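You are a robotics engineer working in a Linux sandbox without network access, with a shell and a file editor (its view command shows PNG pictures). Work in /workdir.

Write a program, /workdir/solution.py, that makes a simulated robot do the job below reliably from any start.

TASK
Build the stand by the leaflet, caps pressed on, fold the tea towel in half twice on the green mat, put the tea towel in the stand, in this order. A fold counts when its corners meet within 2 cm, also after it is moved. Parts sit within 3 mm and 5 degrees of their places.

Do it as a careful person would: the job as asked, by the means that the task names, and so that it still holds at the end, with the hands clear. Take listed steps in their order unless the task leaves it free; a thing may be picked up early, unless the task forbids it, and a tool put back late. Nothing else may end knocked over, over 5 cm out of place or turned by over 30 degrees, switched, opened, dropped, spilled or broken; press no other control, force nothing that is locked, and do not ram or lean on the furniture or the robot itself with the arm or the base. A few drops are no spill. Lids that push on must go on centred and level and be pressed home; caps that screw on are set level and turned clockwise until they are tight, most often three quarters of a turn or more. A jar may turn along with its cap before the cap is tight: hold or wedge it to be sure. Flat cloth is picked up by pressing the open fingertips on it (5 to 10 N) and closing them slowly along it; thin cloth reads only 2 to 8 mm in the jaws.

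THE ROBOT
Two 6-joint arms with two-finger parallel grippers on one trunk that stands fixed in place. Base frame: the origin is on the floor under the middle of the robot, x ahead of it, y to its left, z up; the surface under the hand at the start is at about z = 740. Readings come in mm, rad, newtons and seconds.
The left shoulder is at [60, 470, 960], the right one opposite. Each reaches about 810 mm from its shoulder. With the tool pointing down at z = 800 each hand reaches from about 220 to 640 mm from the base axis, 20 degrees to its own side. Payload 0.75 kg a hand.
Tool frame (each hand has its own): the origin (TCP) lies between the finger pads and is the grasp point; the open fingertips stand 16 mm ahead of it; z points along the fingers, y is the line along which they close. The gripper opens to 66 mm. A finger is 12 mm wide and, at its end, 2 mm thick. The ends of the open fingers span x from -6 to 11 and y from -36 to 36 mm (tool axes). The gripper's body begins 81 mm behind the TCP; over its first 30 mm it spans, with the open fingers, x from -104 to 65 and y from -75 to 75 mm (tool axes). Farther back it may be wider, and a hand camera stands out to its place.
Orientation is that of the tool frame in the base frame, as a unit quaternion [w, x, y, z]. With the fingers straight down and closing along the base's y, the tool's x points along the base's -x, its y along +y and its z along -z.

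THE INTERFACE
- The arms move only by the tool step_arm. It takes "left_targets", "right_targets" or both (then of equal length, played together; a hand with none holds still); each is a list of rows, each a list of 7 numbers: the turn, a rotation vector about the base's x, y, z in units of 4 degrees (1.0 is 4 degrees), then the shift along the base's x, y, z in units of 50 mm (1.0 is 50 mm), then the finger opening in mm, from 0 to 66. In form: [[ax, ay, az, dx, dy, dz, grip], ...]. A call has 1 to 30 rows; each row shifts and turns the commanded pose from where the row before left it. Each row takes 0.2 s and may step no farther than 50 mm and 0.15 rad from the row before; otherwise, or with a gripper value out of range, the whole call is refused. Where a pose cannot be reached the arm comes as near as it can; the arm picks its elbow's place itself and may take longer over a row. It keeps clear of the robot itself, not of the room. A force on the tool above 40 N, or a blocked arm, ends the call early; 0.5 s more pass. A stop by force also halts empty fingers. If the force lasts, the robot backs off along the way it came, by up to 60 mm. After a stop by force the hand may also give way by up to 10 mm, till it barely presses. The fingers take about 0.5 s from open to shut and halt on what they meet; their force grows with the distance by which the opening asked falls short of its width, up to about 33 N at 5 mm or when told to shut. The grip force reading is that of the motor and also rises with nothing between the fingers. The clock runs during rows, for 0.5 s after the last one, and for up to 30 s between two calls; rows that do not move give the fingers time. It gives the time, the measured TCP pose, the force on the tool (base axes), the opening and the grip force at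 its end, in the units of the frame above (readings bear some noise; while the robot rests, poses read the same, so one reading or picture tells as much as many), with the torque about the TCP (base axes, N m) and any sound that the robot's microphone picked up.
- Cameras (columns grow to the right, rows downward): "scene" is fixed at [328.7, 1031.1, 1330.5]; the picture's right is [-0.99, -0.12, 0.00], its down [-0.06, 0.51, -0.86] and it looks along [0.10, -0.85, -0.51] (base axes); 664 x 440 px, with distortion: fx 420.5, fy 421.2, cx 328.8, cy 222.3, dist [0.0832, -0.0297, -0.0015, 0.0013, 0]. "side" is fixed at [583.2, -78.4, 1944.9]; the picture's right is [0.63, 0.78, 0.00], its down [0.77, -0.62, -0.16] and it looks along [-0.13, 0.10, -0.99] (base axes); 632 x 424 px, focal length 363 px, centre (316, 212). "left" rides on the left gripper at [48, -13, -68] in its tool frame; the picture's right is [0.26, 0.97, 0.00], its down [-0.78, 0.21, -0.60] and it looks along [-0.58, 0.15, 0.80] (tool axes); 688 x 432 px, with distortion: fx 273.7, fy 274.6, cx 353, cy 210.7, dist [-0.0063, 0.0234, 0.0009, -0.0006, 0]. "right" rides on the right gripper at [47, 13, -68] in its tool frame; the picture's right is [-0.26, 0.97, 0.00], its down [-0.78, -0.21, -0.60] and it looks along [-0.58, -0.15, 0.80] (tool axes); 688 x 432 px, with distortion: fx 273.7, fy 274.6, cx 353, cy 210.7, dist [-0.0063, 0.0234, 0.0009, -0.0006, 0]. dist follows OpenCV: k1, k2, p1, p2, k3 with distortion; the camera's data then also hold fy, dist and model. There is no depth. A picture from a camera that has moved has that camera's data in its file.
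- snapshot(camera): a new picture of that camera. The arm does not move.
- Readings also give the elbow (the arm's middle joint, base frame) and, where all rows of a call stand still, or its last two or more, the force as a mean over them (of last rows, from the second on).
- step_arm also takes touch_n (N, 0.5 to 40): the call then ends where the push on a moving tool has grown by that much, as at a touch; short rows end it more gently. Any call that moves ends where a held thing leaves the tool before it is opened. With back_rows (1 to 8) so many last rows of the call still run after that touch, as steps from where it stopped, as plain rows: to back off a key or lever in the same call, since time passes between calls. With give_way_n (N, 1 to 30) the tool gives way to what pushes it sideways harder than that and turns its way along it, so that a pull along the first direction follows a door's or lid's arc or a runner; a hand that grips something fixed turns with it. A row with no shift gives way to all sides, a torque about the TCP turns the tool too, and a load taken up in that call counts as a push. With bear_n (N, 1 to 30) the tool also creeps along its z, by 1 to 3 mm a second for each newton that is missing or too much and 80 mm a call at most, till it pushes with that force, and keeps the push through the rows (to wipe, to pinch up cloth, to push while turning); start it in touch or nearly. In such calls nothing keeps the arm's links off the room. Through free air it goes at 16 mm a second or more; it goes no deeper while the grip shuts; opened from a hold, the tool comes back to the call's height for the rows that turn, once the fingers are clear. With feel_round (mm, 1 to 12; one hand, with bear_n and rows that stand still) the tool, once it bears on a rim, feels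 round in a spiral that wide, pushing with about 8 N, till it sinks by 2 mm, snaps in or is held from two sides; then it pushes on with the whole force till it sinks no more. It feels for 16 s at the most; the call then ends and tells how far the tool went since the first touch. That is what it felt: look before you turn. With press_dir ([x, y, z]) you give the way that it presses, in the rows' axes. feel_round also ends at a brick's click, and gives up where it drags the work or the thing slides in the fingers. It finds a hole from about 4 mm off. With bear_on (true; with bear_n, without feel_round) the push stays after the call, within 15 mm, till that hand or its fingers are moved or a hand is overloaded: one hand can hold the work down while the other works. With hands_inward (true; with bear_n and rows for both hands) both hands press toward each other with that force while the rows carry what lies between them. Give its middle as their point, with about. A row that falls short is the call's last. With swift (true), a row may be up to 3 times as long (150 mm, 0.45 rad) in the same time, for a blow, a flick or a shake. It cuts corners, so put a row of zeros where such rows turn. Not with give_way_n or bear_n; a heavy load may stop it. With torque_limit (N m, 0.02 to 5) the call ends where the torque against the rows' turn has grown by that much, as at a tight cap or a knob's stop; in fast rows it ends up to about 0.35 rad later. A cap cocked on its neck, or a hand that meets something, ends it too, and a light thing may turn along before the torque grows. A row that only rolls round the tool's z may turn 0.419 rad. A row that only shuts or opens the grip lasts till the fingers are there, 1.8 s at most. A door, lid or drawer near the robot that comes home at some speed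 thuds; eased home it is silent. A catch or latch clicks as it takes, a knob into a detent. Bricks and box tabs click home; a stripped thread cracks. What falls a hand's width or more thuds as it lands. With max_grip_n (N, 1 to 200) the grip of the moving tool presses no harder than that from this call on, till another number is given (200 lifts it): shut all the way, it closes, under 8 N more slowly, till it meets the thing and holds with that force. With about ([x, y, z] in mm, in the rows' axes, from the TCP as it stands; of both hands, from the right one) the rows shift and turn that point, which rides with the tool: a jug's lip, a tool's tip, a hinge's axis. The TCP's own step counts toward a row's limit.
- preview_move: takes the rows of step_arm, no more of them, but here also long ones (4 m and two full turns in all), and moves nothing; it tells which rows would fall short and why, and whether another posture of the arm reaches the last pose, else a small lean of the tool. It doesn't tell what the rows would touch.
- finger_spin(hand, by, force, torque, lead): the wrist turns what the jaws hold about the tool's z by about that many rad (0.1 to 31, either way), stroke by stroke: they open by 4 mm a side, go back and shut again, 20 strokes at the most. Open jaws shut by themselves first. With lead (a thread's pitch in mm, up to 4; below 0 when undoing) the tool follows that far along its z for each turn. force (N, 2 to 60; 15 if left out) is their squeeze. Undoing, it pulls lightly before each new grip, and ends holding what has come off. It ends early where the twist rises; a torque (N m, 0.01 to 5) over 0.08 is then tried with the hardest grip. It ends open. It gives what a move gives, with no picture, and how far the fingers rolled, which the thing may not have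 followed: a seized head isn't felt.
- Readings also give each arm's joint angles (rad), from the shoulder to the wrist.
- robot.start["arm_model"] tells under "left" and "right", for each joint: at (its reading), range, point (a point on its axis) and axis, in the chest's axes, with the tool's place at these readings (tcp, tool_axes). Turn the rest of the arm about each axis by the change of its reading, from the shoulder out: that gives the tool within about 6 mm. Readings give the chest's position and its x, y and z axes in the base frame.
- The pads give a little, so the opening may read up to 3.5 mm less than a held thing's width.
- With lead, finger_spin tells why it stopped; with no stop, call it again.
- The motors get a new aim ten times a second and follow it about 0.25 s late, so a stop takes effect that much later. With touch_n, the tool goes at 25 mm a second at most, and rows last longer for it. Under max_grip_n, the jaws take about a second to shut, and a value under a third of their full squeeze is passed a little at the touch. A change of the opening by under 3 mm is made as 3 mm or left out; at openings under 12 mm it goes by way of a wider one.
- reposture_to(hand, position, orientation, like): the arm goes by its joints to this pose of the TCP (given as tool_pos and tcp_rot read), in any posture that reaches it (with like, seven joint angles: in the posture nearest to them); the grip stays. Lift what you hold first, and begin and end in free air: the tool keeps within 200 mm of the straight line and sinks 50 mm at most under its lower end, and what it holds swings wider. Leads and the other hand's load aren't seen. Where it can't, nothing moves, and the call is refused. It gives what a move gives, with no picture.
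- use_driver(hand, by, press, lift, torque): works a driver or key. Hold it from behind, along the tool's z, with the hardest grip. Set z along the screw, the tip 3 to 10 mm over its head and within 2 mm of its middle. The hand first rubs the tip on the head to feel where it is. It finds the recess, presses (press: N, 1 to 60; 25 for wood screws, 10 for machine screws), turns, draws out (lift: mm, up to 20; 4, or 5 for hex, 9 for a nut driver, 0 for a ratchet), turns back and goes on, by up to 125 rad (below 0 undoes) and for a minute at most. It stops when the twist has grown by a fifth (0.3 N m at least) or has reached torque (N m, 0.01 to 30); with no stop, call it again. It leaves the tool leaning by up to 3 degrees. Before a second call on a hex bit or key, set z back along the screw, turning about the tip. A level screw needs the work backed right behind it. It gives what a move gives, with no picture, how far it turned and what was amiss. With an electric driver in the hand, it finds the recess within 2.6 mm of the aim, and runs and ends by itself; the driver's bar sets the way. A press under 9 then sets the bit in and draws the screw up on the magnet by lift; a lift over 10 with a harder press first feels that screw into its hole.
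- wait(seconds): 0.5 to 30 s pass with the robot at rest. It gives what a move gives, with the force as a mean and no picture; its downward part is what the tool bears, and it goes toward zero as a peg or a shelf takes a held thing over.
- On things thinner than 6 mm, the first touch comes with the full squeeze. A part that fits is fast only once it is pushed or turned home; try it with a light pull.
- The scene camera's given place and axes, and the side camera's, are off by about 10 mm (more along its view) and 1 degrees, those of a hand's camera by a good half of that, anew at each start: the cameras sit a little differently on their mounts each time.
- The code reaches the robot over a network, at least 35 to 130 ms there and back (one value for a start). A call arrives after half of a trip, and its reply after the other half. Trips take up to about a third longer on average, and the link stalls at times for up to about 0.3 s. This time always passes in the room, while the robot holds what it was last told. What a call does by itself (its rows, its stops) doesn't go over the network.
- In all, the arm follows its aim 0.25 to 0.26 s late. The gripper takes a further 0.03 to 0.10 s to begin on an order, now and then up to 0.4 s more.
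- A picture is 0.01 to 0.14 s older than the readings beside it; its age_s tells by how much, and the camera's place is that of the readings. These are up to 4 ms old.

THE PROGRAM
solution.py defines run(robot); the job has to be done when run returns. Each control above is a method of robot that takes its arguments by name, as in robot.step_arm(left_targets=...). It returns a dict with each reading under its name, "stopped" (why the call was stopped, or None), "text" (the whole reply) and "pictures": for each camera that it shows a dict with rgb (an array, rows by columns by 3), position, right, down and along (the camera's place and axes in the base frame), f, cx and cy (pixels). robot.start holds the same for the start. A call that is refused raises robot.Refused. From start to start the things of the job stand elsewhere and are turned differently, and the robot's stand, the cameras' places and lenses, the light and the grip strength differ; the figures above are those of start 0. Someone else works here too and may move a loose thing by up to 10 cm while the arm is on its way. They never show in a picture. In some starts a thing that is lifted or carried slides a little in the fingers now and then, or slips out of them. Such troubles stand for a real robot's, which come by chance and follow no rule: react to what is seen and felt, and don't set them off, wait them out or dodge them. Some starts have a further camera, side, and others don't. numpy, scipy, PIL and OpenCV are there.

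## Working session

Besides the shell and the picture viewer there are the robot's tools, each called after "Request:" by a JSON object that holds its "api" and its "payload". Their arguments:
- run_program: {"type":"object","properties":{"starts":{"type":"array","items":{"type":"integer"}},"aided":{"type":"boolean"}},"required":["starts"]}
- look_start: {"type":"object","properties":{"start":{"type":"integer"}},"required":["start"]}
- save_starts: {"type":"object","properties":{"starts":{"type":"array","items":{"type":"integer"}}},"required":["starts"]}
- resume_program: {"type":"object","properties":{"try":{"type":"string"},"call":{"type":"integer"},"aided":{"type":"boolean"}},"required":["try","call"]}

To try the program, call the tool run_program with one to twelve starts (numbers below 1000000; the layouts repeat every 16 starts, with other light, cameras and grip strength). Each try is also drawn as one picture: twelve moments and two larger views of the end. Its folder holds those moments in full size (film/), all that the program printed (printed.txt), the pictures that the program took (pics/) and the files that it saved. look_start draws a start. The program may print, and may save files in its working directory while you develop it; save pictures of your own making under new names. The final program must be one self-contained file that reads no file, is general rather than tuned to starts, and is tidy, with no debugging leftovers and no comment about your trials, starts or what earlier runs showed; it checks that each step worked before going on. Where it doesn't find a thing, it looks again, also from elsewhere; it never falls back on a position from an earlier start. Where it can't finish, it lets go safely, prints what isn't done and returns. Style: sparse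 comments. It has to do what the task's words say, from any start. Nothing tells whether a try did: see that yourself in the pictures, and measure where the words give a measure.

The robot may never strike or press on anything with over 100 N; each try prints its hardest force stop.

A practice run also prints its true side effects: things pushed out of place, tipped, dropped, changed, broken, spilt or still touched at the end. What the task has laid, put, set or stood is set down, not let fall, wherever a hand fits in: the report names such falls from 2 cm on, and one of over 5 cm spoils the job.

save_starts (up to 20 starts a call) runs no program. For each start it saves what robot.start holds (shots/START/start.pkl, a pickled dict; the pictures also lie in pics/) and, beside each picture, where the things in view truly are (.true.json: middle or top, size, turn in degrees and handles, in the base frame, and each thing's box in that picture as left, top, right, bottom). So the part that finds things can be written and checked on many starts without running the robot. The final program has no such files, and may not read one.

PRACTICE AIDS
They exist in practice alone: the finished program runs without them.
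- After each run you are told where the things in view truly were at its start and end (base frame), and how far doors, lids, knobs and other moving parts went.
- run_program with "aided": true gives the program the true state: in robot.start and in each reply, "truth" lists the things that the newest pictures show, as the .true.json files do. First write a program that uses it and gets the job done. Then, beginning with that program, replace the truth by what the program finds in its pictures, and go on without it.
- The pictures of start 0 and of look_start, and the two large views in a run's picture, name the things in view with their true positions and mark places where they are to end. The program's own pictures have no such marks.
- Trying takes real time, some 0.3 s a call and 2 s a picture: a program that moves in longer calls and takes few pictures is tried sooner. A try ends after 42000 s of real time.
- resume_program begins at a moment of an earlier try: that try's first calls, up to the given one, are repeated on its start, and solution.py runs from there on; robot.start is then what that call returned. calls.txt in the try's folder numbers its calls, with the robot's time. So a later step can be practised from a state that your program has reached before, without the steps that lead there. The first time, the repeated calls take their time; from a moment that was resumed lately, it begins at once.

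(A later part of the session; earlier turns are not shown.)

```bash
cd /workdir && for s in 0 16 32 48; do echo == $s; grep -v -E "settle|shot|start|half" runs/012_start$s/log.txt | cut -c1-170; done; cd dev; python3 -c "
from lib import *
I=[];L=[]
for s,b in ((0,(260,130,430,290)),(16,(300,130,470,290)),(32,(320,160,490,320)),(48,(270,130,440,290))):
    i,l=peeks(f'012_start{s}','scene',b); I+=i[-5:];L+=l[-5:]
grid(I,cols=5,labels=L,scale=1.7)
"
```

```text
== 0
PINCH left pitch 12.5 opening 2.5 [ 0.2 -1.   3.9] [-5.9  6.5  6.4] [5.62 7.57 5.59] [ 0.31 -0.73  0.39]
PINCH right pitch 10.0 opening 2.9 [-5.  -4.6  9.5] [-5.6 -6.1  8.1] [ 5.93 -4.66  6.03] [ 0.04 -0.48 -0.53]
span 274.71
  spread 282.71 285.6 [ 3.8 -4.8  0.1] [4.7 4.9 0.2] [2.5, 2.5]
  spread 290.71 290.62 [ 6.2 -6.7  0.4] [5.4 4.7 0.3] [2.5, 2.5]
  spread 298.71 298.54 [ 5.3 -5.9  0.8] [4.5 4.6 0.3] [2.5, 2.5]
  spread 306.71 302.45 [ 5.9 -7.2  1.2] [5.  5.4 1.5] [2.5, 2.5]
PEEK 24 hang [[502.0, 205.0, 775.0], [522.0, -183.0, 761.0], [557.0, -163.0, 1000.0], [558.0, 147.0, 997.0]] 1026.0 0.25
PEEK 28 near [[406.0, 223.0, 741.0], [446.0, -175.0, 741.0], [434.0, -163.0, 760.0], [432.0, 148.0, 757.0]] 788.0 0.52
PEEK 32 over [[409.0, 223.0, 741.0], [444.0, -169.0, 741.0], [443.0, -138.0, 742.0], [416.0, 168.0, 742.0]] 767.0 0.49
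PEEK 35 opened [[412.0, 229.0, 741.0], [444.0, -172.0, 741.0], [446.0, -168.0, 744.0], [400.0, 205.0, 742.0]] 760.0 0.52
[(array([ 3.1, -5.9,  2.9]), array([-0.54, -4.73, -0.37])), (array([2.3, 6.3, 4.6]), array([-3.58,  6.93, -0.22]))]
[(array([ 6. , -9.6, -1.4]), array([  0.38, -11.28,  -0.42])), (array([1. , 5.7, 2.9]), array([-7.76, 14.34,  0.19]))]
PEEK 40 end [[412.0, 229.0, 741.0], [444.0, -170.0, 741.0], [446.0, -169.0, 743.0], [397.0, 203.0, 742.0]] 759.0 0.52
GAPS [-15. -26.   1.] [2. 1. 2.] [  32. -399.    0.] [  49. -372.    1.]
== 16
PINCH left pitch 12.5 opening 2.7 [-7.2  3.7  7. ] [-6.2  6.5  6.5] [6.66 7.44 5.31] [ 0.07 -0.36  0.7 ]
PINCH right pitch 10.0 opening 2.5 [-6.8 -5.  11.3] [-6.  -6.2  8.4] [ 5.52 -5.86  5.94] [ 0.04 -0.6  -0.84]
span 274.75
  spread 282.75 283.68 [ 6.  -5.7  0.8] [4.6 5.1 0.8] [2.7, 2.5]
  spread 290.75 291.32 [ 6.3 -5.5  2.6] [4.2 4.6 0.7] [2.7, 2.5]
  spread 298.75 299.24 [ 6.  -6.9  0.8] [5.6 5.1 1. ] [2.7, 2.5]
  spread 306.75 302.37 [ 5.4 -6.6  1.7] [4.7 5.5 0.4] [2.7, 2.5]
PEEK 23 hang [[498.0, 204.0, 776.0], [510.0, -189.0, 770.0], [559.0, -162.0, 998.0], [556.0, 149.0, 998.0]] 1026.0 0.26
PEEK 27 near [[426.0, 208.0, 741.0], [424.0, -193.0, 741.0], [434.0, -160.0, 759.0], [430.0, 147.0, 758.0]] 791.0 0.52
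PEEK 31 over [[426.0, 209.0, 741.0], [420.0, -191.0, 741.0], [426.0, -155.0, 742.0], [426.0, 173.0, 743.0]] 764.0 0.5
PEEK 34 opened [[429.0, 211.0, 741.0], [422.0, -192.0, 740.0], [429.0, -187.0, 742.0], [427.0, 209.0, 746.0]] 758.0 0.51
[(array([ 2.7, -6. ,  3.5]), array([ -0.03, -10.42,   3.88])), (array([2.5, 6. , 5.6]), array([-1.98, 10.44,  4.23]))]
[(array([ 3.3, -6. ,  3.4]), array([ -0.19, -11.6 ,   2.63])), (array([0.8, 9.4, 5.2]), array([-4.79, 18.65,  3.37]))]
PEEK 39 end [[430.0, 206.0, 741.0], [421.0, -195.0, 741.0], [419.0, -199.0, 742.0], [437.0, 183.0, 742.0]] 758.0 0.55
GAPS [  7. -23.   1.] [-2. -4.  1.] [  -9. -401.    0.] [ -18. -382.    0.]
== 32
PINCH left pitch 12.5 opening 2.5 [-6.8  4.4  7.5] [-2.2  3.6  5.9] [6.26 4.45 5.52] [-0.04 -0.7   0.35]
PINCH right pitch 12.5 opening 2.5 [-6.1 -5.   8. ] [-4.2 -5.9  7.3] [ 7.01 -5.58  6.01] [ 0.05 -0.41 -0.79]
span 275.51
  spread 283.51 283.69 [ 5.1 -5.4  0.6] [5.4 5.3 0.4] [2.5, 2.5]
  spread 291.51 292.21 [ 6.3 -5.7  1.3] [4.8 4.6 0.7] [2.5, 2.5]
  spread 299.51 299.55 [ 6.5 -6.5  1.9] [6.2 4.7 0.3] [2.5, 2.5]
  spread 307.51 302.37 [ 4.8 -5.6  1.4] [5.2 5.  0.7] [2.5, 2.5]
  spread 315.51 304.21 [ 5.2 -7.9  1.8] [4.5 6.6 0.2] [2.5, 2.5]
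PEEK 28 hang [[495.0, 207.0, 777.0], [518.0, -185.0, 767.0], [554.0, -170.0, 1002.0], [556.0, 150.0, 998.0]] 1025.0 0.26
PEEK 32 near [[415.0, 218.0, 741.0], [441.0, -181.0, 741.0], [433.0, -170.0, 762.0], [432.0, 149.0, 757.0]] 790.0 0.5
PEEK 36 over [[418.0, 220.0, 741.0], [440.0, -176.0, 741.0], [438.0, -145.0, 742.0], [423.0, 167.0, 741.0]] 767.0 0.5
PEEK 39 opened [[418.0, 225.0, 741.0], [439.0, -177.0, 741.0], [440.0, -155.0, 742.0], [405.0, 175.0, 742.0]] 761.0 0.52
[(array([ 2.9, -5. ,  0.7]), array([-1.78, -2.3 , -3.46])), (array([2.3, 5.1, 1.5]), array([-3.56,  4.43, -3.09]))]
[(array([ 3.2, -2.4, -3.2]), array([-2.95,  1.86, -5.44])), (array([1.7, 3.9, 2.1]), array([-2.49,  2.2 , -3.26]))]
PEEK 44 end [[422.0, 212.0, 741.0], [441.0, -189.0, 741.0], [441.0, -199.0, 742.0], [416.0, 171.0, 742.0]] 759.0 0.52
GAPS [ -6. -41.   1.] [  0. -10.   1.] [  19. -401.    0.] [  25. -370.    0.]
== 48
PINCH left pitch 12.5 opening 2.3 [-8.7  4.9  9.2] [-6.4  5.8  8.3] [5.73 6.82 5.48] [ 0.28 -0.49  0.63]
PINCH right pitch 10.0 opening 2.8 [-5.6 -3.5  7.7] [-5.  -6.2  7.5] [ 6.39 -5.56  5.83] [ 0.29 -0.52 -0.46]
span 276.56
  spread 284.56 284.78 [ 5.9 -4.5  1.5] [5.  5.3 1. ] [2.3, 2.5]
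  spread 292.56 292.41 [ 5.1 -5.   1.6] [4.5 5.2 1. ] [2.3, 2.5]
  spread 300.56 300.54 [ 6.9 -5.6  0.5] [4.7 4.9 1.6] [2.3, 2.5]
  spread 308.56 302.67 [ 5.2 -7.7  1.8] [ 4.2  5.7 -0.2] [2.3, 2.5]
PEEK 25 hang [[505.0, 206.0, 780.0], [518.0, -180.0, 759.0], [556.0, -163.0, 1000.0], [558.0, 151.0, 1001.0]] 1027.0 0.26
PEEK 29 near [[405.0, 227.0, 741.0], [452.0, -170.0, 741.0], [434.0, -163.0, 761.0], [433.0, 150.0, 759.0]] 788.0 0.5
PEEK 33 over [[402.0, 240.0, 741.0], [450.0, -159.0, 741.0], [446.0, -133.0, 742.0], [413.0, 189.0, 741.0]] 765.0 0.51
PEEK 36 opened [[403.0, 242.0, 741.0], [453.0, -158.0, 741.0], [451.0, -138.0, 742.0], [411.0, 208.0, 742.0]] 759.0 0.52
[(array([ 3.5, -6.3,  3.7]), array([ 0.82, -6.83,  3.79])), (array([1.8, 6.5, 5.1]), array([-2.93,  8.76,  3.88]))]
[(array([ 2.5, -6. ,  5.5]), array([ 1.86, -7.49,  3.77])), (array([0.4, 7.7, 4.6]), array([-6.08, 12.34,  1.2 ]))]
PEEK 41 end [[403.0, 265.0, 741.0], [448.0, -133.0, 741.0], [464.0, -113.0, 741.0], [395.0, 259.0, 743.0]] 768.0 0.5
GAPS [-8. -6.  2.] [16. 20.  0.] [  45. -398.    0.] [  69. -372.   -2.]
```

View /workdir/view/a.png

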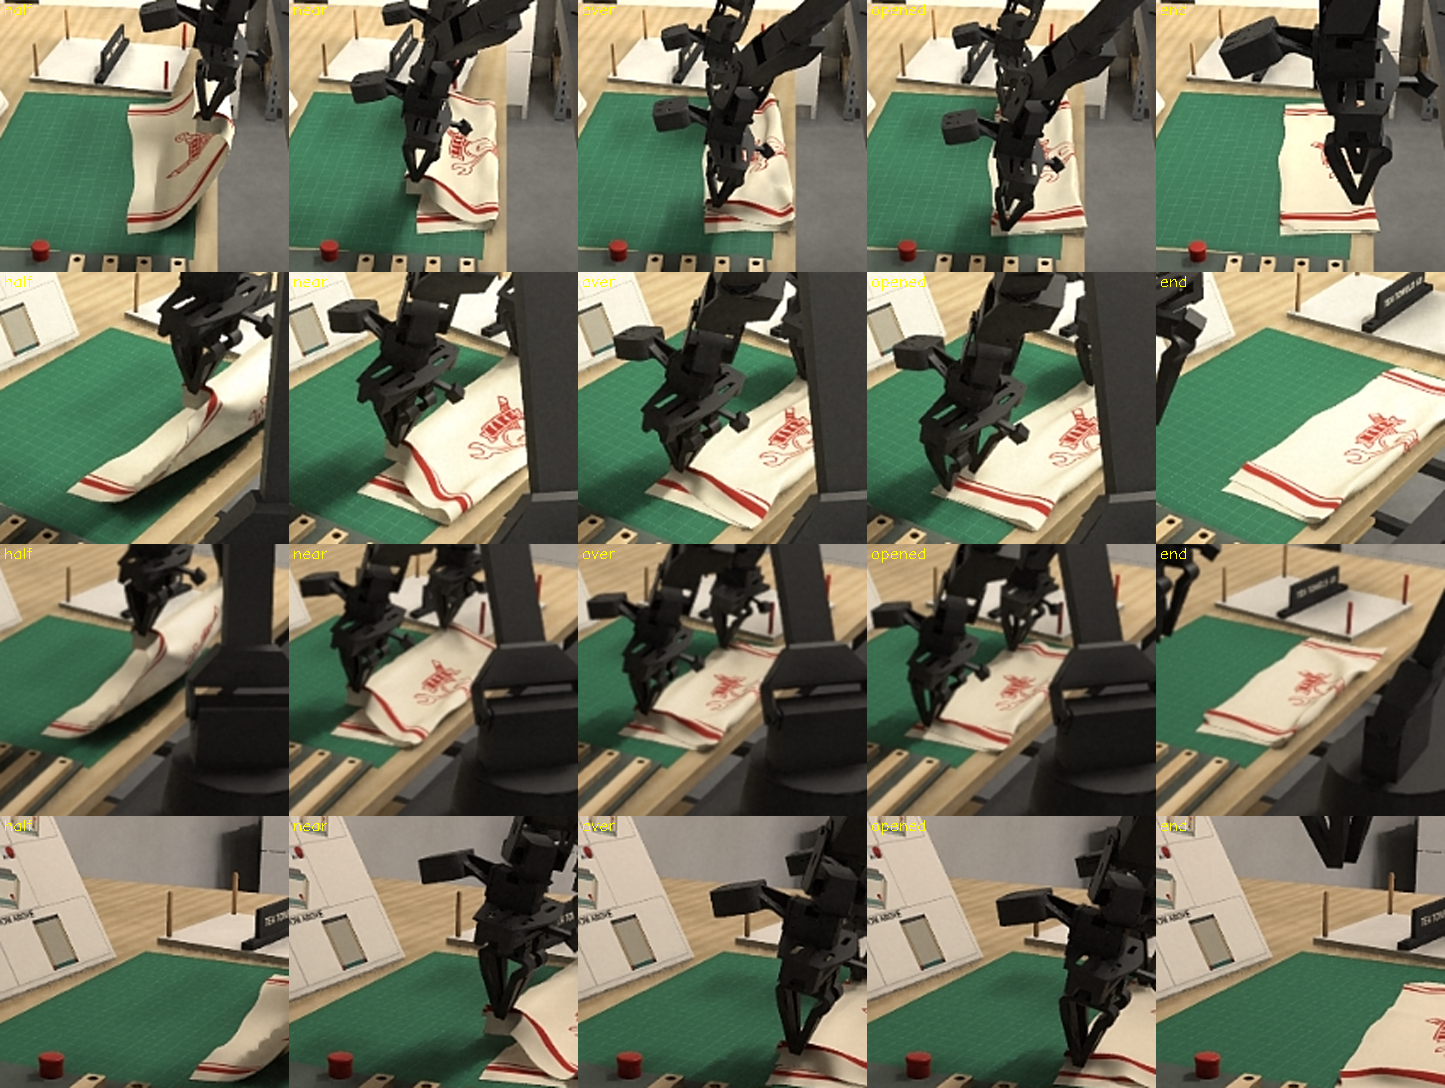

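```bash
cd /workdir
cat > dev/e12.py <<'EOF'
def lean_pose(arm, point, heading, pitch=0.0, margin=0.15):
    pose = tip_pose(point, heading, pitch)
    axis = toward(arm.natural_heading(point) - np.pi / 2)
    for a in rad(np.arange(0, 50, 2.5)):
        out = frame(point, spin(axis * a)) @ shifted(pose, -np.asarray(point))
        if arm.margin(out) > margin: break
    return out

def fold1(rig, xe=510, cy=-10):
    w, iu, iv, depth = 48, 16, 10, 6
    g, pit = {}, {}
    for arm, ci in ((rig.left, 3), (rig.right, 2)):
        c = peek(rig, 'start', ('scene',))
        u = unit(at_height(c[ci] - c[3 - ci], 0)); v = np.cross(UP, u); inward = -arm.side * v
        g[arm] = at_height(c[ci] - iu * u + (iv + w) * inward, CLOTH)
        pit[arm] = pinch(rig, arm, g[arm], bearing(u), inward, w, depth=depth)
        rig.move(arm, tip_pose(g[arm] + 12 * UP, bearing(u), pit[arm]), speed=60)
    span = norm(g[rig.left] - g[rig.right])
    L = 280 - iu
    def both(*pts):
        return {a: [tip_pose([x, cy + a.side * span / 2, CLOTH + h], 0, rad(p)) for x, h, p in pts] for a in rig.arms}
    rig.move_together({a: [shifted(a.goal, [-40, 0, 120])] + both((xe + 30, L, 35))[a] for a in rig.arms}, speed=120)
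    for k in range(8):
        span += 8
        rig.move_together(both((xe + 30, L, 35)))
        got = rig.left.pose[1, 3] - rig.right.pose[1, 3]
        if span - got > 4: break
    span = got; say('span', span)
    rig.move_together(both((xe, L - 70, 30), (xe - 100, 145, 20), (xe - 180, 140, 10)), speed=80); peek(rig, 'half', ('scene',))
    rig.move_together(both((xe - 130, 90, 12), (xe - 90, 50, 12)), speed=80)
    def at(out, h, back=0): return {a: [tip_pose(mid - back * u + a.side * v * (span / 2 + out) + h * UP, bearing(u), pit[a])] for a in rig.arms}
    for h, back in ((30, 20), (10, 3)):
        c = peek(rig, 'near', ('scene',))
        for a in rig.arms: rig.shoot(a, 'near')
        u = np.cross(unit(at_height(c[0] - c[1], 0)), UP); v = np.cross(UP, u); mid = at_height((c[0] + c[1]) / 2 - (iu - 6) * u, CLOTH)
        rig.move_together(at(0, h, back), speed=60)
    rig.move_together(at(0, -2), speed=30)
    rig.move_together(at(27, -2), speed=20, grips={a: w for a in rig.arms}, pressing=True)
    rig.move_together({a: [shifted(raised(a.pose, 15), 0), raised(a.goal, 130)] for a in rig.arms}, speed=80)
    for a in rig.arms: rig.shoot(a, 'fold1')
    rig.move_together({a: [rest_pose(a)] for a in rig.arms})
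    c = peek(rig, 'fold1', ('scene',)); say('GAPS', c[3] - c[0], c[2] - c[1])
    return c

def run(robot):
    import os
    V = int(os.getcwd().split('start')[-1]) // 16
    try:
        rig = Rig(robot); load_cal(rig, '006_start0')
        for arm in rig.arms: rig.resync(arm, rest_pose(arm))
        c = fold1(rig)
        arm = rig.right
        w, iv, depth, across = [(52, 10, 6, 65), (64, 10, 6, 65), (52, 10, 8, 50), (64, 10, 4, 50)][V % 4]
        v = unit(at_height(c[0] + c[3] - c[1] - c[2], 0)); u = np.cross(v, UP)
        g = at_height((c[1] + c[2]) / 2 - across * u + (iv + w) * v, CLOTH + 1)
        pitch = pinch(rig, arm, g, bearing(u), v, w, z=CLOTH + 1, depth=depth)
        rig.shoot(arm, 'pinch2')
        L = 400 - 50; x0, ye = 400, -170
        def path(*pts): return [lean_pose(arm, np.array([x0, y, CLOTH + h]), 0) for y, h in pts]
        rig.move(arm, tip_pose(g + 20 * UP, bearing(u), pitch), *path((g[1] + 60, 200), (g[1] + 110, L + 25)), speed=100); peek(rig, 'up', ('scene',))
        rig.move(arm, *path((ye - 60, L + 25)), speed=80); rig.send({arm: [arm.aim] * 5}); peek(rig, 'hang2', ('scene',))
        rig.move(arm, *path((ye + 10, L - 50), (ye + 150, 170), (ye + 250, 165)), speed=80); peek(rig, 'half2', ('scene',))
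        rig.move(arm, *path((ye + 180, 110), (ye + 110, 55)), speed=80)
        for h, back in ((30, 20), (10, 3)):
            c = peek(rig, 'near2', ('scene',)); rig.shoot(arm, 'near2')
            u = unit(at_height(c[0] + c[3] - c[1] - c[2], 0)); u = np.array([1., 0, 0]); v = np.cross(UP, u)
            g = at_height((c[0] + c[3]) / 2 - across * u + (iv + w - 8) * v, CLOTH + 3)
            rig.move(arm, tip_pose(g + back * v + h * UP, bearing(u), pitch), speed=60)
        rig.move(arm, tip_pose(g - 3 * UP, bearing(u), pitch), speed=30)
        rig.move_together({arm: [tip_pose(g - 3 * UP - v * (w / 2), bearing(u), pitch)]}, speed=20, grips={arm: w}, pressing=True)
        rig.move(arm, raised(arm.pose, 15), raised(arm.goal, 130), speed=80); rig.shoot(arm, 'fold2')
        rig.move(arm, rest_pose(arm))
        c = peek(rig, 'fold2', ('scene',))
        g = at_height(c.mean(0) - across * u + (iv + 5 + w) * v, CLOTH + 3)
        pitch = pinch(rig, arm, g, bearing(u), v, w, z=CLOTH + 3, depth=depth); rig.shoot(arm, 'pinch4')
        rig.move(arm, tip_pose(g + 20 * UP, bearing(u), pitch), tip_pose(g + 50 * v + 220 * UP, bearing(u), pitch), speed=80)
        say('open', arm.opening); peek(rig, 'carry', ('scene',))
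    except Exception:
        say(traceback.format_exc())
EOF
python3 dev/build.py dev/devtools.py dev/cloth0.py dev/e12.py
```

```text
(no output)
```

Request:
{"api": "run_program", "payload": {"starts": [0,16,32,48], "aided": true}}

```text
start 0: the program ran to its end; ended at 115 s after 78 calls; force stops 0; side effects: tea towel is still touched; picture: runs/013_start0/film.png
truly, at the start (base frame, mm): stand middle [499.0, -344.0, 779.0], turned -98.0 degrees; long slat middle [328.0, 432.0, 754.0], turned -87.0 degrees; long slat middle [371.0, 435.0, 754.0], turned -87.0 degrees; long slat middle [414.0, 437.0, 754.0], turned -87.0 degrees; long slat middle [457.0, 440.0, 754.0], turned -87.0 degrees; short slat middle [497.0, 482.0, 754.0], turned -87.0 degrees; short slat middle [540.0, 484.0, 754.0], turned -87.0 degrees; short slat middle [583.0, 486.0, 754.0], turned -87.0 degrees; short slat middle [628.0, 520.0, 754.0], turned 86.0 degrees; price board middle [499.0, -344.0, 778.0], turned -98.0 degrees; dowel cap middle [514.0, 295.0, 758.0], turned -160.0 degrees; dowel cap middle [628.0, 310.0, 758.0], turned -46.0 degrees; tea towel middle [433.0, 32.0, 741.0], its own corners [[327.0, 261.0, 741.0], [262.0, -134.0, 733.0], [532.0, -190.0, 741.0], [599.0, 205.0, 741.0]], 100% lying open; green mat top [485.0, 30.0, 740.0], turned -90.0 degrees; stand top [499.0, -344.0, 752.0], turned -98.0 degrees
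truly, at the end (base frame, mm): stand middle [499.0, -344.0, 779.0], turned -98.0 degrees; long slat middle [328.0, 432.0, 754.0], turned -87.0 degrees; long slat middle [371.0, 435.0, 754.0], turned -87.0 degrees; long slat middle [414.0, 437.0, 754.0], turned -87.0 degrees; long slat middle [457.0, 440.0, 754.0], turned -87.0 degrees; short slat middle [497.0, 482.0, 754.0], turned -87.0 degrees; short slat middle [540.0, 484.0, 754.0], turned -87.0 degrees; short slat middle [583.0, 486.0, 754.0], turned -87.0 degrees; short slat middle [628.0, 520.0, 754.0], turned 86.0 degrees; price board middle [499.0, -344.0, 778.0], turned -98.0 degrees; dowel cap middle [514.0, 295.0, 758.0], turned -160.0 degrees; dowel cap middle [628.0, 310.0, 758.0], turned -46.0 degrees; tea towel middle [340.0, 10.0, 910.0], its own corners [[300.0, 17.0, 821.0], [290.0, 43.0, 884.0], [317.0, -48.0, 873.0], [315.0, -1.0, 800.0]], 14% lying open; green mat top [485.0, 30.0, 740.0], turned -90.0 degrees; stand top [499.0, -344.0, 752.0], turned -98.0 degrees; slat board middle [478.0, 441.0, 744.0], turned -87.0 degrees

start 16: the program ran to its end; ended at 116 s after 79 calls; force stops 0; side effects: tea towel is still touched; picture: runs/013_start16/film.png
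truly, at the start (base frame, mm): stand middle [499.0, -344.0, 779.0], turned -98.0 degrees; long slat middle [328.0, 432.0, 754.0], turned -87.0 degrees; long slat middle [371.0, 435.0, 754.0], turned -87.0 degrees; long slat middle [414.0, 437.0, 754.0], turned -87.0 degrees; long slat middle [457.0, 440.0, 754.0], turned -87.0 degrees; short slat middle [497.0, 482.0, 754.0], turned -87.0 degrees; short slat middle [540.0, 484.0, 754.0], turned -87.0 degrees; short slat middle [583.0, 486.0, 754.0], turned -87.0 degrees; short slat middle [628.0, 520.0, 754.0], turned 86.0 degrees; price board middle [499.0, -344.0, 778.0], turned -98.0 degrees; dowel cap middle [514.0, 295.0, 758.0], turned -160.0 degrees; dowel cap middle [628.0, 310.0, 758.0], turned -46.0 degrees; tea towel middle [433.0, 32.0, 741.0], its own corners [[327.0, 261.0, 741.0], [262.0, -134.0, 733.0], [532.0, -190.0, 741.0], [599.0, 205.0, 741.0]], 100% lying open; green mat top [485.0, 30.0, 740.0], turned -90.0 degrees; stand top [499.0, -344.0, 752.0], turned -98.0 degrees
truly, at the end (base frame, mm): stand middle [499.0, -344.0, 779.0], turned -98.0 degrees; long slat middle [328.0, 432.0, 754.0], turned -87.0 degrees; long slat middle [371.0, 435.0, 754.0], turned -87.0 degrees; long slat middle [414.0, 437.0, 754.0], turned -87.0 degrees; long slat middle [457.0, 440.0, 754.0], turned -87.0 degrees; short slat middle [497.0, 482.0, 754.0], turned -87.0 degrees; short slat middle [540.0, 484.0, 754.0], turned -87.0 degrees; short slat middle [583.0, 486.0, 754.0], turned -87.0 degrees; short slat middle [628.0, 520.0, 754.0], turned 86.0 degrees; price board middle [499.0, -344.0, 778.0], turned -98.0 degrees; dowel cap middle [514.0, 295.0, 758.0], turned -160.0 degrees; dowel cap middle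 [628.0, 310.0, 758.0], turned -46.0 degrees; tea towel middle [353.0, -3.0, 837.0], its own corners [[361.0, -152.0, 741.0], [288.0, 37.0, 864.0], [308.0, -4.0, 842.0], [459.0, -40.0, 741.0]], 24% lying open; green mat top [485.0, 30.0, 740.0], turned -90.0 degrees; stand top [499.0, -344.0, 752.0], turned -98.0 degrees; slat board middle [478.0, 441.0, 744.0], turned -87.0 degrees

start 32: the program ran to its end; ended at 125 s after 82 calls; force stops 0; side effects: tea towel is still touched; picture: runs/013_start32/film.png
truly, at the start (base frame, mm): stand middle [499.0, -344.0, 779.0], turned -98.0 degrees; long slat middle [328.0, 432.0, 754.0], turned -87.0 degrees; long slat middle [371.0, 435.0, 754.0], turned -87.0 degrees; long slat middle [414.0, 437.0, 754.0], turned -87.0 degrees; long slat middle [457.0, 440.0, 754.0], turned -87.0 degrees; short slat middle [497.0, 482.0, 754.0], turned -87.0 degrees; short slat middle [540.0, 484.0, 754.0], turned -87.0 degrees; short slat middle [583.0, 486.0, 754.0], turned -87.0 degrees; short slat middle [628.0, 520.0, 754.0], turned 86.0 degrees; price board middle [499.0, -344.0, 778.0], turned -98.0 degrees; dowel cap middle [514.0, 295.0, 758.0], turned -160.0 degrees; dowel cap middle [628.0, 310.0, 758.0], turned -46.0 degrees; tea towel middle [433.0, 32.0, 741.0], its own corners [[327.0, 261.0, 741.0], [262.0, -134.0, 733.0], [532.0, -190.0, 741.0], [599.0, 205.0, 741.0]], 100% lying open; green mat top [485.0, 30.0, 740.0], turned -90.0 degrees; stand top [499.0, -344.0, 752.0], turned -98.0 degrees
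truly, at the end (base frame, mm): stand middle [499.0, -344.0, 779.0], turned -98.0 degrees; long slat middle [328.0, 432.0, 754.0], turned -87.0 degrees; long slat middle [371.0, 435.0, 754.0], turned -87.0 degrees; long slat middle [414.0, 437.0, 754.0], turned -87.0 degrees; long slat middle [457.0, 440.0, 754.0], turned -87.0 degrees; short slat middle [497.0, 482.0, 754.0], turned -87.0 degrees; short slat middle [540.0, 484.0, 754.0], turned -87.0 degrees; short slat middle [583.0, 486.0, 754.0], turned -87.0 degrees; short slat middle [628.0, 520.0, 754.0], turned 86.0 degrees; price board middle [499.0, -344.0, 778.0], turned -98.0 degrees; dowel cap middle [514.0, 295.0, 758.0], turned -160.0 degrees; dowel cap middle [628.0, 310.0, 758.0], turned -46.0 degrees; tea towel middle [354.0, -59.0, 851.0], its own corners [[406.0, -171.0, 741.0], [383.0, -36.0, 950.0], [413.0, -64.0, 948.0], [427.0, -144.0, 743.0]], 19% lying open; green mat top [485.0, 30.0, 740.0], turned -90.0 degrees; stand top [499.0, -344.0, 752.0], turned -98.0 degrees; slat board middle [478.0, 441.0, 744.0], turned -87.0 degrees

start 48: the program ran to its end; ended at 111 s after 75 calls; force stops 0; side effects: tea towel is still touched; picture: runs/013_start48/film.png
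truly, at the start (base frame, mm): stand middle [499.0, -343.0, 779.0], turned -97.0 degrees; long slat middle [328.0, 433.0, 754.0], turned -87.0 degrees; long slat middle [371.0, 435.0, 754.0], turned -87.0 degrees; long slat middle [414.0, 437.0, 754.0], turned -87.0 degrees; long slat middle [456.0, 440.0, 754.0], turned -87.0 degrees; short slat middle [497.0, 482.0, 754.0], turned -87.0 degrees; short slat middle [540.0, 484.0, 754.0], turned -87.0 degrees; short slat middle [582.0, 487.0, 754.0], turned -87.0 degrees; short slat middle [628.0, 520.0, 754.0], turned 86.0 degrees; price board middle [499.0, -343.0, 778.0], turned -97.0 degrees; dowel cap middle [514.0, 296.0, 758.0], turned -160.0 degrees; dowel cap middle [627.0, 310.0, 758.0], turned -46.0 degrees; tea towel middle [433.0, 32.0, 741.0], its own corners [[327.0, 261.0, 741.0], [263.0, -134.0, 733.0], [533.0, -190.0, 741.0], [599.0, 206.0, 741.0]], 100% lying open; green mat top [485.0, 30.0, 740.0], turned -90.0 degrees; stand top [499.0, -343.0, 752.0], turned -97.0 degrees
truly, at the end (base frame, mm): stand middle [499.0, -343.0, 779.0], turned -97.0 degrees; long slat middle [328.0, 433.0, 754.0], turned -87.0 degrees; long slat middle [371.0, 435.0, 754.0], turned -87.0 degrees; long slat middle [414.0, 437.0, 754.0], turned -87.0 degrees; long slat middle [456.0, 440.0, 754.0], turned -87.0 degrees; short slat middle [497.0, 482.0, 754.0], turned -87.0 degrees; short slat middle [540.0, 484.0, 754.0], turned -87.0 degrees; short slat middle [582.0, 487.0, 754.0], turned -87.0 degrees; short slat middle [628.0, 520.0, 754.0], turned 86.0 degrees; price board middle [499.0, -343.0, 778.0], turned -97.0 degrees; dowel cap middle [514.0, 296.0, 758.0], turned -160.0 degrees; dowel cap middle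 [627.0, 310.0, 758.0], turned -46.0 degrees; tea towel middle [376.0, -50.0, 750.0], its own corners [[351.0, -168.0, 741.0], [430.0, 9.0, 754.0], [372.0, -82.0, 744.0], [448.0, -148.0, 742.0]], 27% lying open; green mat top [485.0, 30.0, 740.0], turned -90.0 degrees; stand top [499.0, -343.0, 752.0], turned -97.0 degrees; slat board middle [478.0, 441.0, 744.0], turned -87.0 degrees
```

```bash
cd /workdir && for s in 0 16 32 48; do echo == $s; grep -v -E "settle|shot|start|half " runs/013_start$s/log.txt | sed 's/\.0//g' | cut -c1-150; done; cd dev; python3 -c "
from lib import *
I=[];L=[]
for s,b in ((0,(240,60,440,290)),(16,(280,60,480,290)),(32,(300,90,500,320)),(48,(310,80,510,310))):
    i,l=peeks(f'013_start{s}','scene',b); k=[n for n in range(len(l)) if l[n] in ('fold1','hang2','half2','fold2','carry')]; I+=[i[n] for n in k];L+=[l[n] for n in k]
grid(I,cols=5,labels=L,scale=1.4)
"
```

```text
== 0
PINCH left pitch 12.5 opening 2.5 [-2.7  2.2  4.9] [-2.7  4.   5.2] [5.18 6.19 5.63] [ 08 -0.71  0.39]
PINCH right pitch 10 opening 2.9 [-5.8 -4.5 10.8] [-5.3 -5.9  8. ] [ 6.59 -5.24  6.13] [ 0.27 -0.51 -0.63]
span 300.69
PEEK 28 near [[430, 212, 741], [445, -187, 741], [437, -161, 775], [434, 151, 773]] 806 0.5
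PEEK 32 near [[430, 214, 741], [442, -183, 741], [429, -146, 755], [418, 171, 755]] 785 0.48
PEEK 42 fold1 [[439, 220, 741], [443, -180, 741], [449, -179, 742], [435, 216, 743]] 760 0.51
GAPS [-4. -4.  2.] [6. 1. 1.]
PINCH right pitch 0 opening 2.2 [-0.6 -1.5  9.1] [-2.4 -5.6 11.1] [ 7.17 -4.62  6.47] [ 0.28 -0.34 -0.49]
PEEK 51 up [[396, 23, 741], [317, -24, 953], [432, 32, 1109], [445, -11, 779]] 1139 0.11
PEEK 54 hang2 [[386, -183, 741], [314, -251, 958], [451, -197, 1094], [419, -244, 773]] 1127 0.13
PEEK 56 half2 [[372, -172, 741], [281, 34, 765], [463, 81, 895], [450, -160, 745]] 919 0.38
PEEK 58 near2 [[372, -172, 741], [292, 52, 746], [466, -48, 783], [450, -160, 745]] 808 0.34
PEEK 61 near2 [[372, -172, 741], [294, 47, 751], [407, -76, 757], [450, -160, 745]] 786 0.3
PEEK 69 fold2 [[347, -215, 741], [289, 40, 741], [412, -102, 759], [452, -156, 745]] 787 0.31
PINCH right pitch 0 opening 2.2 [-1.2 -1.7  7.9] [-2.5 -6.8  9.1] [ 4.63 -0.91  4.8 ] [ 09 -0.23 -0.38]
open 2.2
PEEK 78 carry [[300, 17, 820], [290, 42, 884], [318, -48, 873], [315, -1, 800]] 984 0.14
== 16
PINCH left pitch 12.5 opening 2.7 [-7.3  4.   9.9] [-5.4  6.3  8.2] [5.4  6.96 5.13] [ 0.11 -0.38  0.38]
PINCH right pitch 10 opening 2.3 [-4.7 -2.8  6.4] [-4.5 -6.3  6.9] [ 5.2  -5.95  6.16] [ 0.26 -0.51 -0.84]
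span 302.71
PEEK 29 near [[431, 216, 741], [449, -184, 741], [435, -158, 774], [436, 150, 774]] 805 0.48
PEEK 33 near [[433, 220, 741], [446, -179, 741], [431, -137, 753], [421, 174, 756]] 786 0.49
PEEK 43 fold1 [[441, 225, 741], [447, -175, 741], [449, -171, 742], [442, 221, 743]] 760 0.51
GAPS [ 1. -4.  2.] [2. 4. 1.]
PINCH right pitch 0 opening 6.7 [-4.4 -3.8 12.8] [-2.1 -6.9 11.3] [ 7.81 -5.39  6.66] [ 0.28 -0.46 -0.73]
PEEK 52 up [[404, 31, 741], [318, -8, 946], [426, -44, 1095], [448, -39, 792]] 1134 0.13
PEEK 55 hang2 [[388, -182, 741], [323, -252, 956], [417, -283, 1098], [451, -254, 785]] 1131 0.12
PEEK 57 half2 [[377, -193, 741], [294, 55, 753], [425, 28, 878], [481, -146, 741]] 919 0.37
PEEK 59 near2 [[376, -193, 741], [307, 69, 749], [416, -89, 754], [481, -146, 741]] 813 0.34
PEEK 62 near2 [[376, -193, 741], [308, 67, 747], [403, -104, 744], [481, -146, 741]] 792 0.33
PEEK 70 fold2 [[349, -212, 741], [300, 57, 741], [408, -110, 744], [486, -144, 741]] 778 0.34
PINCH right pitch 0 opening 6.3 [-2.8 -4.6  9.2] [-2.7 -6.5  7.6] [ 5.5  -22  5.24] [-05 -0.48 -0.54]
open 2.5
PEEK 79 carry [[361, -152, 741], [288, 37, 864], [308, -4, 842], [459, -40, 741]] 973 0.24
== 32
PINCH left pitch 12.5 opening 2.5 [-7.   4.2 10.8] [-5.9  6.8  7.6] [5.99 7.46 5.21] [ 0.2 -0.5  0.5]
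PINCH right pitch 10 opening 2.8 [-5.2 -3.6  8.3] [-5.3 -6.5  7.2] [ 79 -5.75  6.14] [ 0.12 -0.39 -0.69]
span 302.82
PEEK 29 near [[428, 215, 741], [445, -185, 741], [434, -161, 773], [433, 150, 774]] 805 0.51
PEEK 33 near [[430, 217, 741], [442, -181, 741], [428, -144, 754], [418, 172, 757]] 786 0.48
PEEK 43 fold1 [[437, 222, 741], [441, -178, 741], [446, -177, 742], [437, 219, 743]] 759 0.51
GAPS [ 0. -3.  2.] [5. 1. 1.]
PINCH right pitch 0 opening 3.7 [-5.5 -3.  19.7] [-1.4 -6.9 14.6] [10.22 -4.87  8.81] [ 0.49 -0.8  -0.95]
PEEK 53 up [[448, -2, 768], [410, -19, 1077], [444, -43, 1127], [464, -9, 792]] 1149 09
PEEK 56 hang2 [[408, -227, 758], [403, -252, 1076], [450, -261, 1117], [435, -222, 780]] 1144 07
PEEK 58 half2 [[397, -178, 741], [412, 60, 861], [450, 44, 906], [422, -157, 742]] 927 0.34
PEEK 60 near2 [[397, -178, 741], [401, -82, 754], [450, -93, 790], [422, -156, 742]] 825 0.29
PEEK 63 near2 [[397, -178, 741], [387, -92, 743], [412, -122, 764], [422, -156, 742]] 801 0.27
PEEK 71 fold2 [[401, -191, 741], [388, -103, 743], [416, -170, 744], [427, -166, 742]] 778 0.28
PINCH right pitch 0 opening 3.7 [-4.3 -7.  16.4] [-2.9 -7.4 12.2] [ 5.65 -0.41  7.42] [ 0.23 -0.69 -0.58]
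open 3.7
PEEK 82 carry [[406, -171, 741], [383, -36, 950], [413, -64, 948], [427, -144, 743]] 987 0.19
== 48
PINCH left pitch 12.5 opening 2.5 [-6.5  4.5  7.8] [-6.8  6.6  7.4] [5.39 7.44 5.32] [ 0.19 -0.37  0.54]
PINCH right pitch 10 opening 2.5 [-4.9 -4.1  8.6] [-5.8 -6.2  8.3] [ 5.83 -5.25  6.15] [ 0.2  -0.51 -0.57]
span 302.69
PEEK 27 near [[426, 223, 741], [459, -177, 741], [435, -162, 774], [434, 151, 774]] 804 0.5
PEEK 31 near [[428, 229, 741], [455, -169, 741], [439, -130, 752], [415, 180, 756]] 785 0.5
PEEK 41 fold1 [[438, 237, 741], [457, -163, 741], [461, -163, 742], [433, 230, 743]] 758 0.52
GAPS [-5. -7.  2.] [4. 0. 1.]
PINCH right pitch 0 opening 9 [-4.2 -3.6 11.2] [-1.6 -5.8  7.9] [ 7.21 -3.55  4.58] [ 0.23 -0.46 -0.82]
PEEK 50 up [[419, 30, 741], [419, -4, 927], [427, -13, 1102], [440, -29, 795]] 1139 0.1
PEEK 53 hang2 [[376, -203, 741], [402, -265, 934], [433, -260, 1102], [443, -252, 784]] 1135 0.11
PEEK 55 half2 [[356, -183, 741], [430, 9, 754], [428, 47, 889], [455, -150, 741]] 921 0.33
PEEK 57 near2 [[356, -183, 741], [429, 12, 742], [432, -90, 782], [455, -150, 741]] 814 0.3
PEEK 60 near2 [[356, -183, 741], [427, 14, 746], [392, -109, 758], [455, -150, 741]] 790 0.29
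PEEK 68 fold2 [[357, -186, 741], [423, 8, 750], [372, -133, 744], [453, -153, 741]] 780 0.27
PINCH right pitch 0 opening 4.1 [-3.2 -4.1 10.8] [-3.  -7.8 11.5] [ 8.75 -2.34  5.99] [ 0.34 -0.6  -0.66]
Traceback (most recent call last):
  File "solution.py", line 631, in run
    rig.move(arm, tip_pose(g + 20 * UP, bearing(u), pitch), tip_pose(g + 50 * v + 220 * UP, bearing(u), pitch), speed=80)
    ~~~~~~~~^^^^^^^^^^^^^^^^^^^^^^^^^^^^^^^^^^^^^^^^^^^^^^^^^^^^^^^^^^^^^^^^^^^^^^^^^^^^^^^^^^^^^^^^^^^^^^^^^^^^^^^^^^^^^
  File "solution.py", line 319, in move
    self.move_together({arm: path[1:]}, speed)
    ~~~~~~~~~~~~~~~~~~^^^^^^^^^^^^^^^^^^^^^^^^
  File "solution.py", line 322, in move_together
    stopped = self.follow(paths, speed, **options)
  File "solution.py", line 283, in follow
    raise Trouble(f'the {arm.name} arm cannot reach {pose[:3, 3].round()}')
<run_path>.Trouble: the right arm cannot reach [351.  13. 980.]
```

View /workdir/view/a.png

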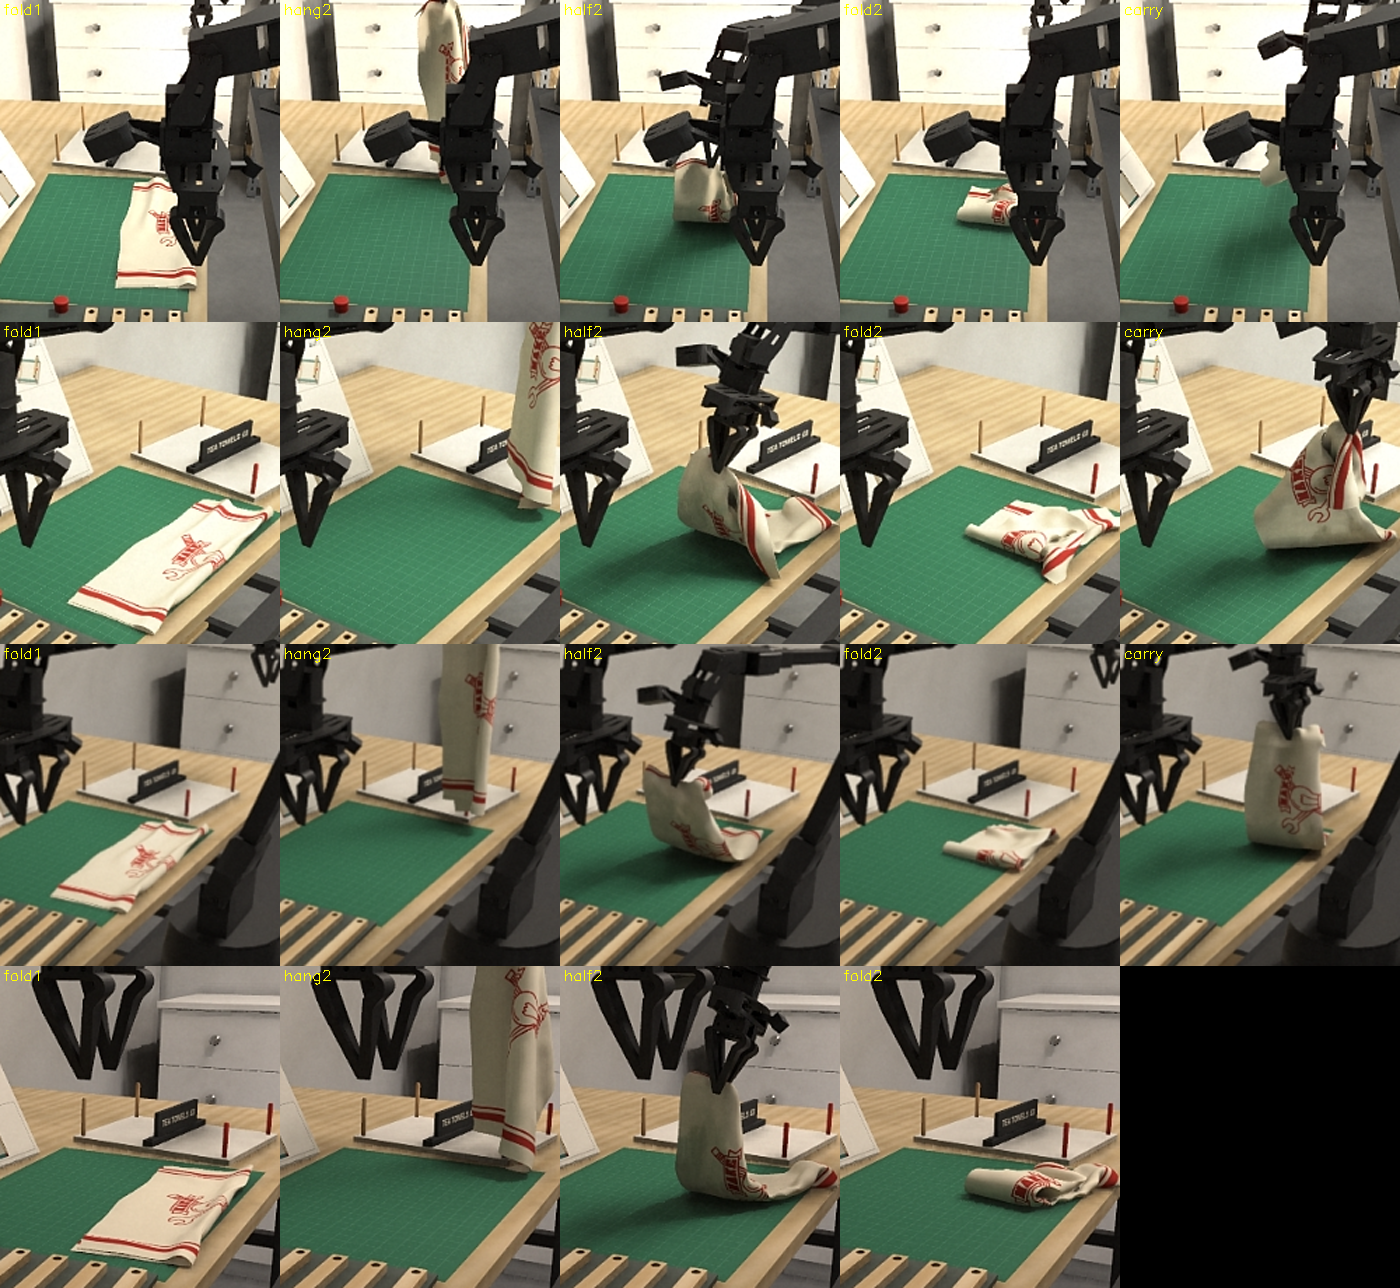

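```bash
cd /workdir
sed -n 40,45p runs/013_start0/calls.txt; grep -n "PEEK.*fold1" runs/013_start*/log.txt | cut -c1-60
cat >> dev/devtools.py <<'EOF'

def resumed(robot, s, cal):
    now = robot.start
    class R:
        start = pickle.load(open(f'/workdir/shots/{s}/start.pkl', 'rb'))
    rig = Rig(R); rig.robot = robot
    rig.take(robot.wait(seconds=0.5)); load_cal(rig, cal)
    for arm in rig.arms:
        arm.aim = arm.read.copy()
        arm.grip = 0 if arm.opening < 12 else min(66, arm.opening)
    return rig

def run_number():
    import os
    return int(os.path.basename(os.getcwd()).split('_')[0])
EOF
python3 - <<'EOF'
s=open('dev/e12.py').read()
open('dev/cloth0.py','a').write('\n'+s[:s.index('def run(robot)')])
open('dev/e13.py','w').write('''
def scoop(rig, arm, edge, heading, inward, w, outside, step, depth):
    """edge: a point on the stack's edge."""
    spot = at_height(edge + inward * (w - outside), CLOTH + step - 1)
    def pose(opening, dz):
        tilt = np.arctan2(step, w)
        T = tip_pose(spot + dz * UP, heading, 0)
        axis = np.cross(inward, UP)
        T = frame(spot + dz * UP, spin(axis * tilt)) @ shifted(T, -(spot + dz * UP))
        return shifted(T, -(spin(axis * tilt) @ inward) * opening / 2)
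    arm.grip = w
    rig.move(arm, pose(w, 70), pose(w, 9)); rig.settle(arm, within=2)
    rig.move(arm, pose(w, -depth), speed=30); f0 = arm.force
    rig.shoot(arm, 'scoop')
    for o in (w * 0.6, w * 0.3, 0):
        rig.move_together({arm: [pose(o, -depth)]}, speed=12, pressing=True, grips={arm: o})
        rig.shoot(arm, 'scoop')
    rig.send({arm: [arm.aim] * 2})
    say('SCOOP', arm.opening, f0, arm.force, (arm.pose - arm.goal)[:3, 3])
    return spot

def run(robot):
    V = run_number() % 4
    try:
        rig = resumed(robot, 0, '006_start0')
        for arm in rig.arms: rig.resync(arm, rest_pose(arm))
        rig.move(rig.left, tool_pose([150, 700, 1000], 1.0))
        c = peek(rig, 'fold1', ('scene',))
        arm = rig.right
        w, outside, step, depth, across = [(50, 6, 2, 6, 62), (38, 6, 4, 7, 62), (62, 6, 2, 9, 62), (50, -1, 1, 11, 62)][V]
        say('V', V)
        v = unit(at_height(c[0] + c[3] - c[1] - c[2], 0)); u = np.cross(v, UP)
        g = scoop(rig, arm, (c[1] + c[2]) / 2 - across * u, bearing(u), v, w, outside, step, depth); pitch = 0
        L = 400 - 40; x0, ye = 400, -170
        def path(*pts): return [lean_pose(arm, np.array([x0, y, CLOTH + h]), 0) for y, h in pts]
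        rig.move(arm, tip_pose(g + 20 * UP, bearing(u), pitch), speed=60); rig.shoot(arm, 'scoop')
        rig.move(arm, *path((g[1] + 60, 200), (g[1] + 110, L + 25)), speed=100); peek(rig, 'up', ('scene',)); say(arm.opening)
        rig.move(arm, *path((ye - 60, L + 25)), speed=80); rig.send({arm: [arm.aim] * 5}); peek(rig, 'hang2', ('scene',))
        rig.move(arm, *path((ye + 10, L - 50), (ye + 150, 170), (ye + 250, 165)), speed=80); peek(rig, 'half2', ('scene',))
        rig.move(arm, *path((ye + 180, 110), (ye + 110, 55)), speed=80)
        for h, back in ((30, 20), (10, 3)):
            c = peek(rig, 'near2', ('scene',)); rig.shoot(arm, 'near2')
            u = np.array([1., 0, 0]); v = np.cross(UP, u)
            g = at_height((c[0] + c[3]) / 2 - across * u + (w - outside - 4) * v, CLOTH + 3)
            rig.move(arm, tip_pose(g + back * v + h * UP, bearing(u), pitch), speed=60)
        rig.move(arm, tip_pose(g - 3 * UP, bearing(u), pitch), speed=30)
        rig.move_together({arm: [tip_pose(g - 3 * UP - v * (w / 2), bearing(u), pitch)]}, speed=20, grips={arm: w}, pressing=True)
        rig.move(arm, raised(arm.pose, 15), raised(arm.goal, 130), speed=80); rig.shoot(arm, 'fold2')
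        rig.move(arm, rest_pose(arm))
        c = peek(rig, 'fold2', ('scene',))
    except Exception:
        say(traceback.format_exc())
''')
EOF
python3 dev/build.py dev/devtools.py dev/cloth0.py dev/e13.py
```

```text
40 52.3 s snapshot
41 55.5 s step_arm
42 55.6 s snapshot
43 59.2 s step_arm
44 60.2 s step_arm
45 61.2 s step_arm
runs/013_start0/log.txt:20:PEEK 42 fold1 [[439.0, 220.0, 741
runs/013_start16/log.txt:21:PEEK 43 fold1 [[441.0, 225.0, 74
runs/013_start32/log.txt:21:PEEK 43 fold1 [[437.0, 222.0, 74
runs/013_start48/log.txt:19:PEEK 41 fold1 [[438.0, 237.0, 74
```

Request:
{"api": "resume_program", "payload": {"try": "013_start0", "call": 42, "aided": true}}

```text
start 0: the program ran to its end; ended at 109 s after 37 calls; force stops 0; side effects: none; picture: runs/014_start0/film.png
truly, at the start (base frame, mm): stand middle [499.0, -344.0, 779.0], turned -98.0 degrees; long slat middle [328.0, 432.0, 754.0], turned -87.0 degrees; long slat middle [371.0, 435.0, 754.0], turned -87.0 degrees; long slat middle [414.0, 437.0, 754.0], turned -87.0 degrees; long slat middle [457.0, 440.0, 754.0], turned -87.0 degrees; short slat middle [497.0, 482.0, 754.0], turned -87.0 degrees; short slat middle [540.0, 484.0, 754.0], turned -87.0 degrees; short slat middle [583.0, 486.0, 754.0], turned -87.0 degrees; short slat middle [628.0, 520.0, 754.0], turned 86.0 degrees; price board middle [499.0, -344.0, 778.0], turned -98.0 degrees; dowel cap middle [514.0, 295.0, 758.0], turned -160.0 degrees; dowel cap middle [628.0, 310.0, 758.0], turned -46.0 degrees; tea towel middle [433.0, 32.0, 741.0], its own corners [[327.0, 261.0, 741.0], [262.0, -134.0, 733.0], [532.0, -190.0, 741.0], [599.0, 205.0, 741.0]], 100% lying open; green mat top [485.0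, 30.0, 740.0], turned -90.0 degrees; stand top [499.0, -344.0, 752.0], turned -98.0 degrees
truly, at the end (base frame, mm): stand middle [499.0, -344.0, 779.0], turned -98.0 degrees; long slat middle [328.0, 432.0, 754.0], turned -87.0 degrees; long slat middle [371.0, 435.0, 754.0], turned -87.0 degrees; long slat middle [414.0, 437.0, 754.0], turned -87.0 degrees; long slat middle [457.0, 440.0, 754.0], turned -87.0 degrees; short slat middle [497.0, 482.0, 754.0], turned -87.0 degrees; short slat middle [540.0, 484.0, 754.0], turned -87.0 degrees; short slat middle [583.0, 486.0, 754.0], turned -87.0 degrees; short slat middle [628.0, 520.0, 754.0], turned 86.0 degrees; price board middle [499.0, -344.0, 778.0], turned -98.0 degrees; dowel cap middle [514.0, 295.0, 758.0], turned -160.0 degrees; dowel cap middle [628.0, 310.0, 758.0], turned -46.0 degrees; tea towel middle [337.0, -91.0, 757.0], its own corners [[414.0, -163.0, 741.0], [379.0, -149.0, 759.0], [401.0, -143.0, 760.0], [367.0, -166.0, 741.0]], 20% lying open; green mat top [485.0, 30.0, 740.0], turned -90.0 degrees; stand top [499.0, -344.0, 752.0], turned -98.0 degrees
```

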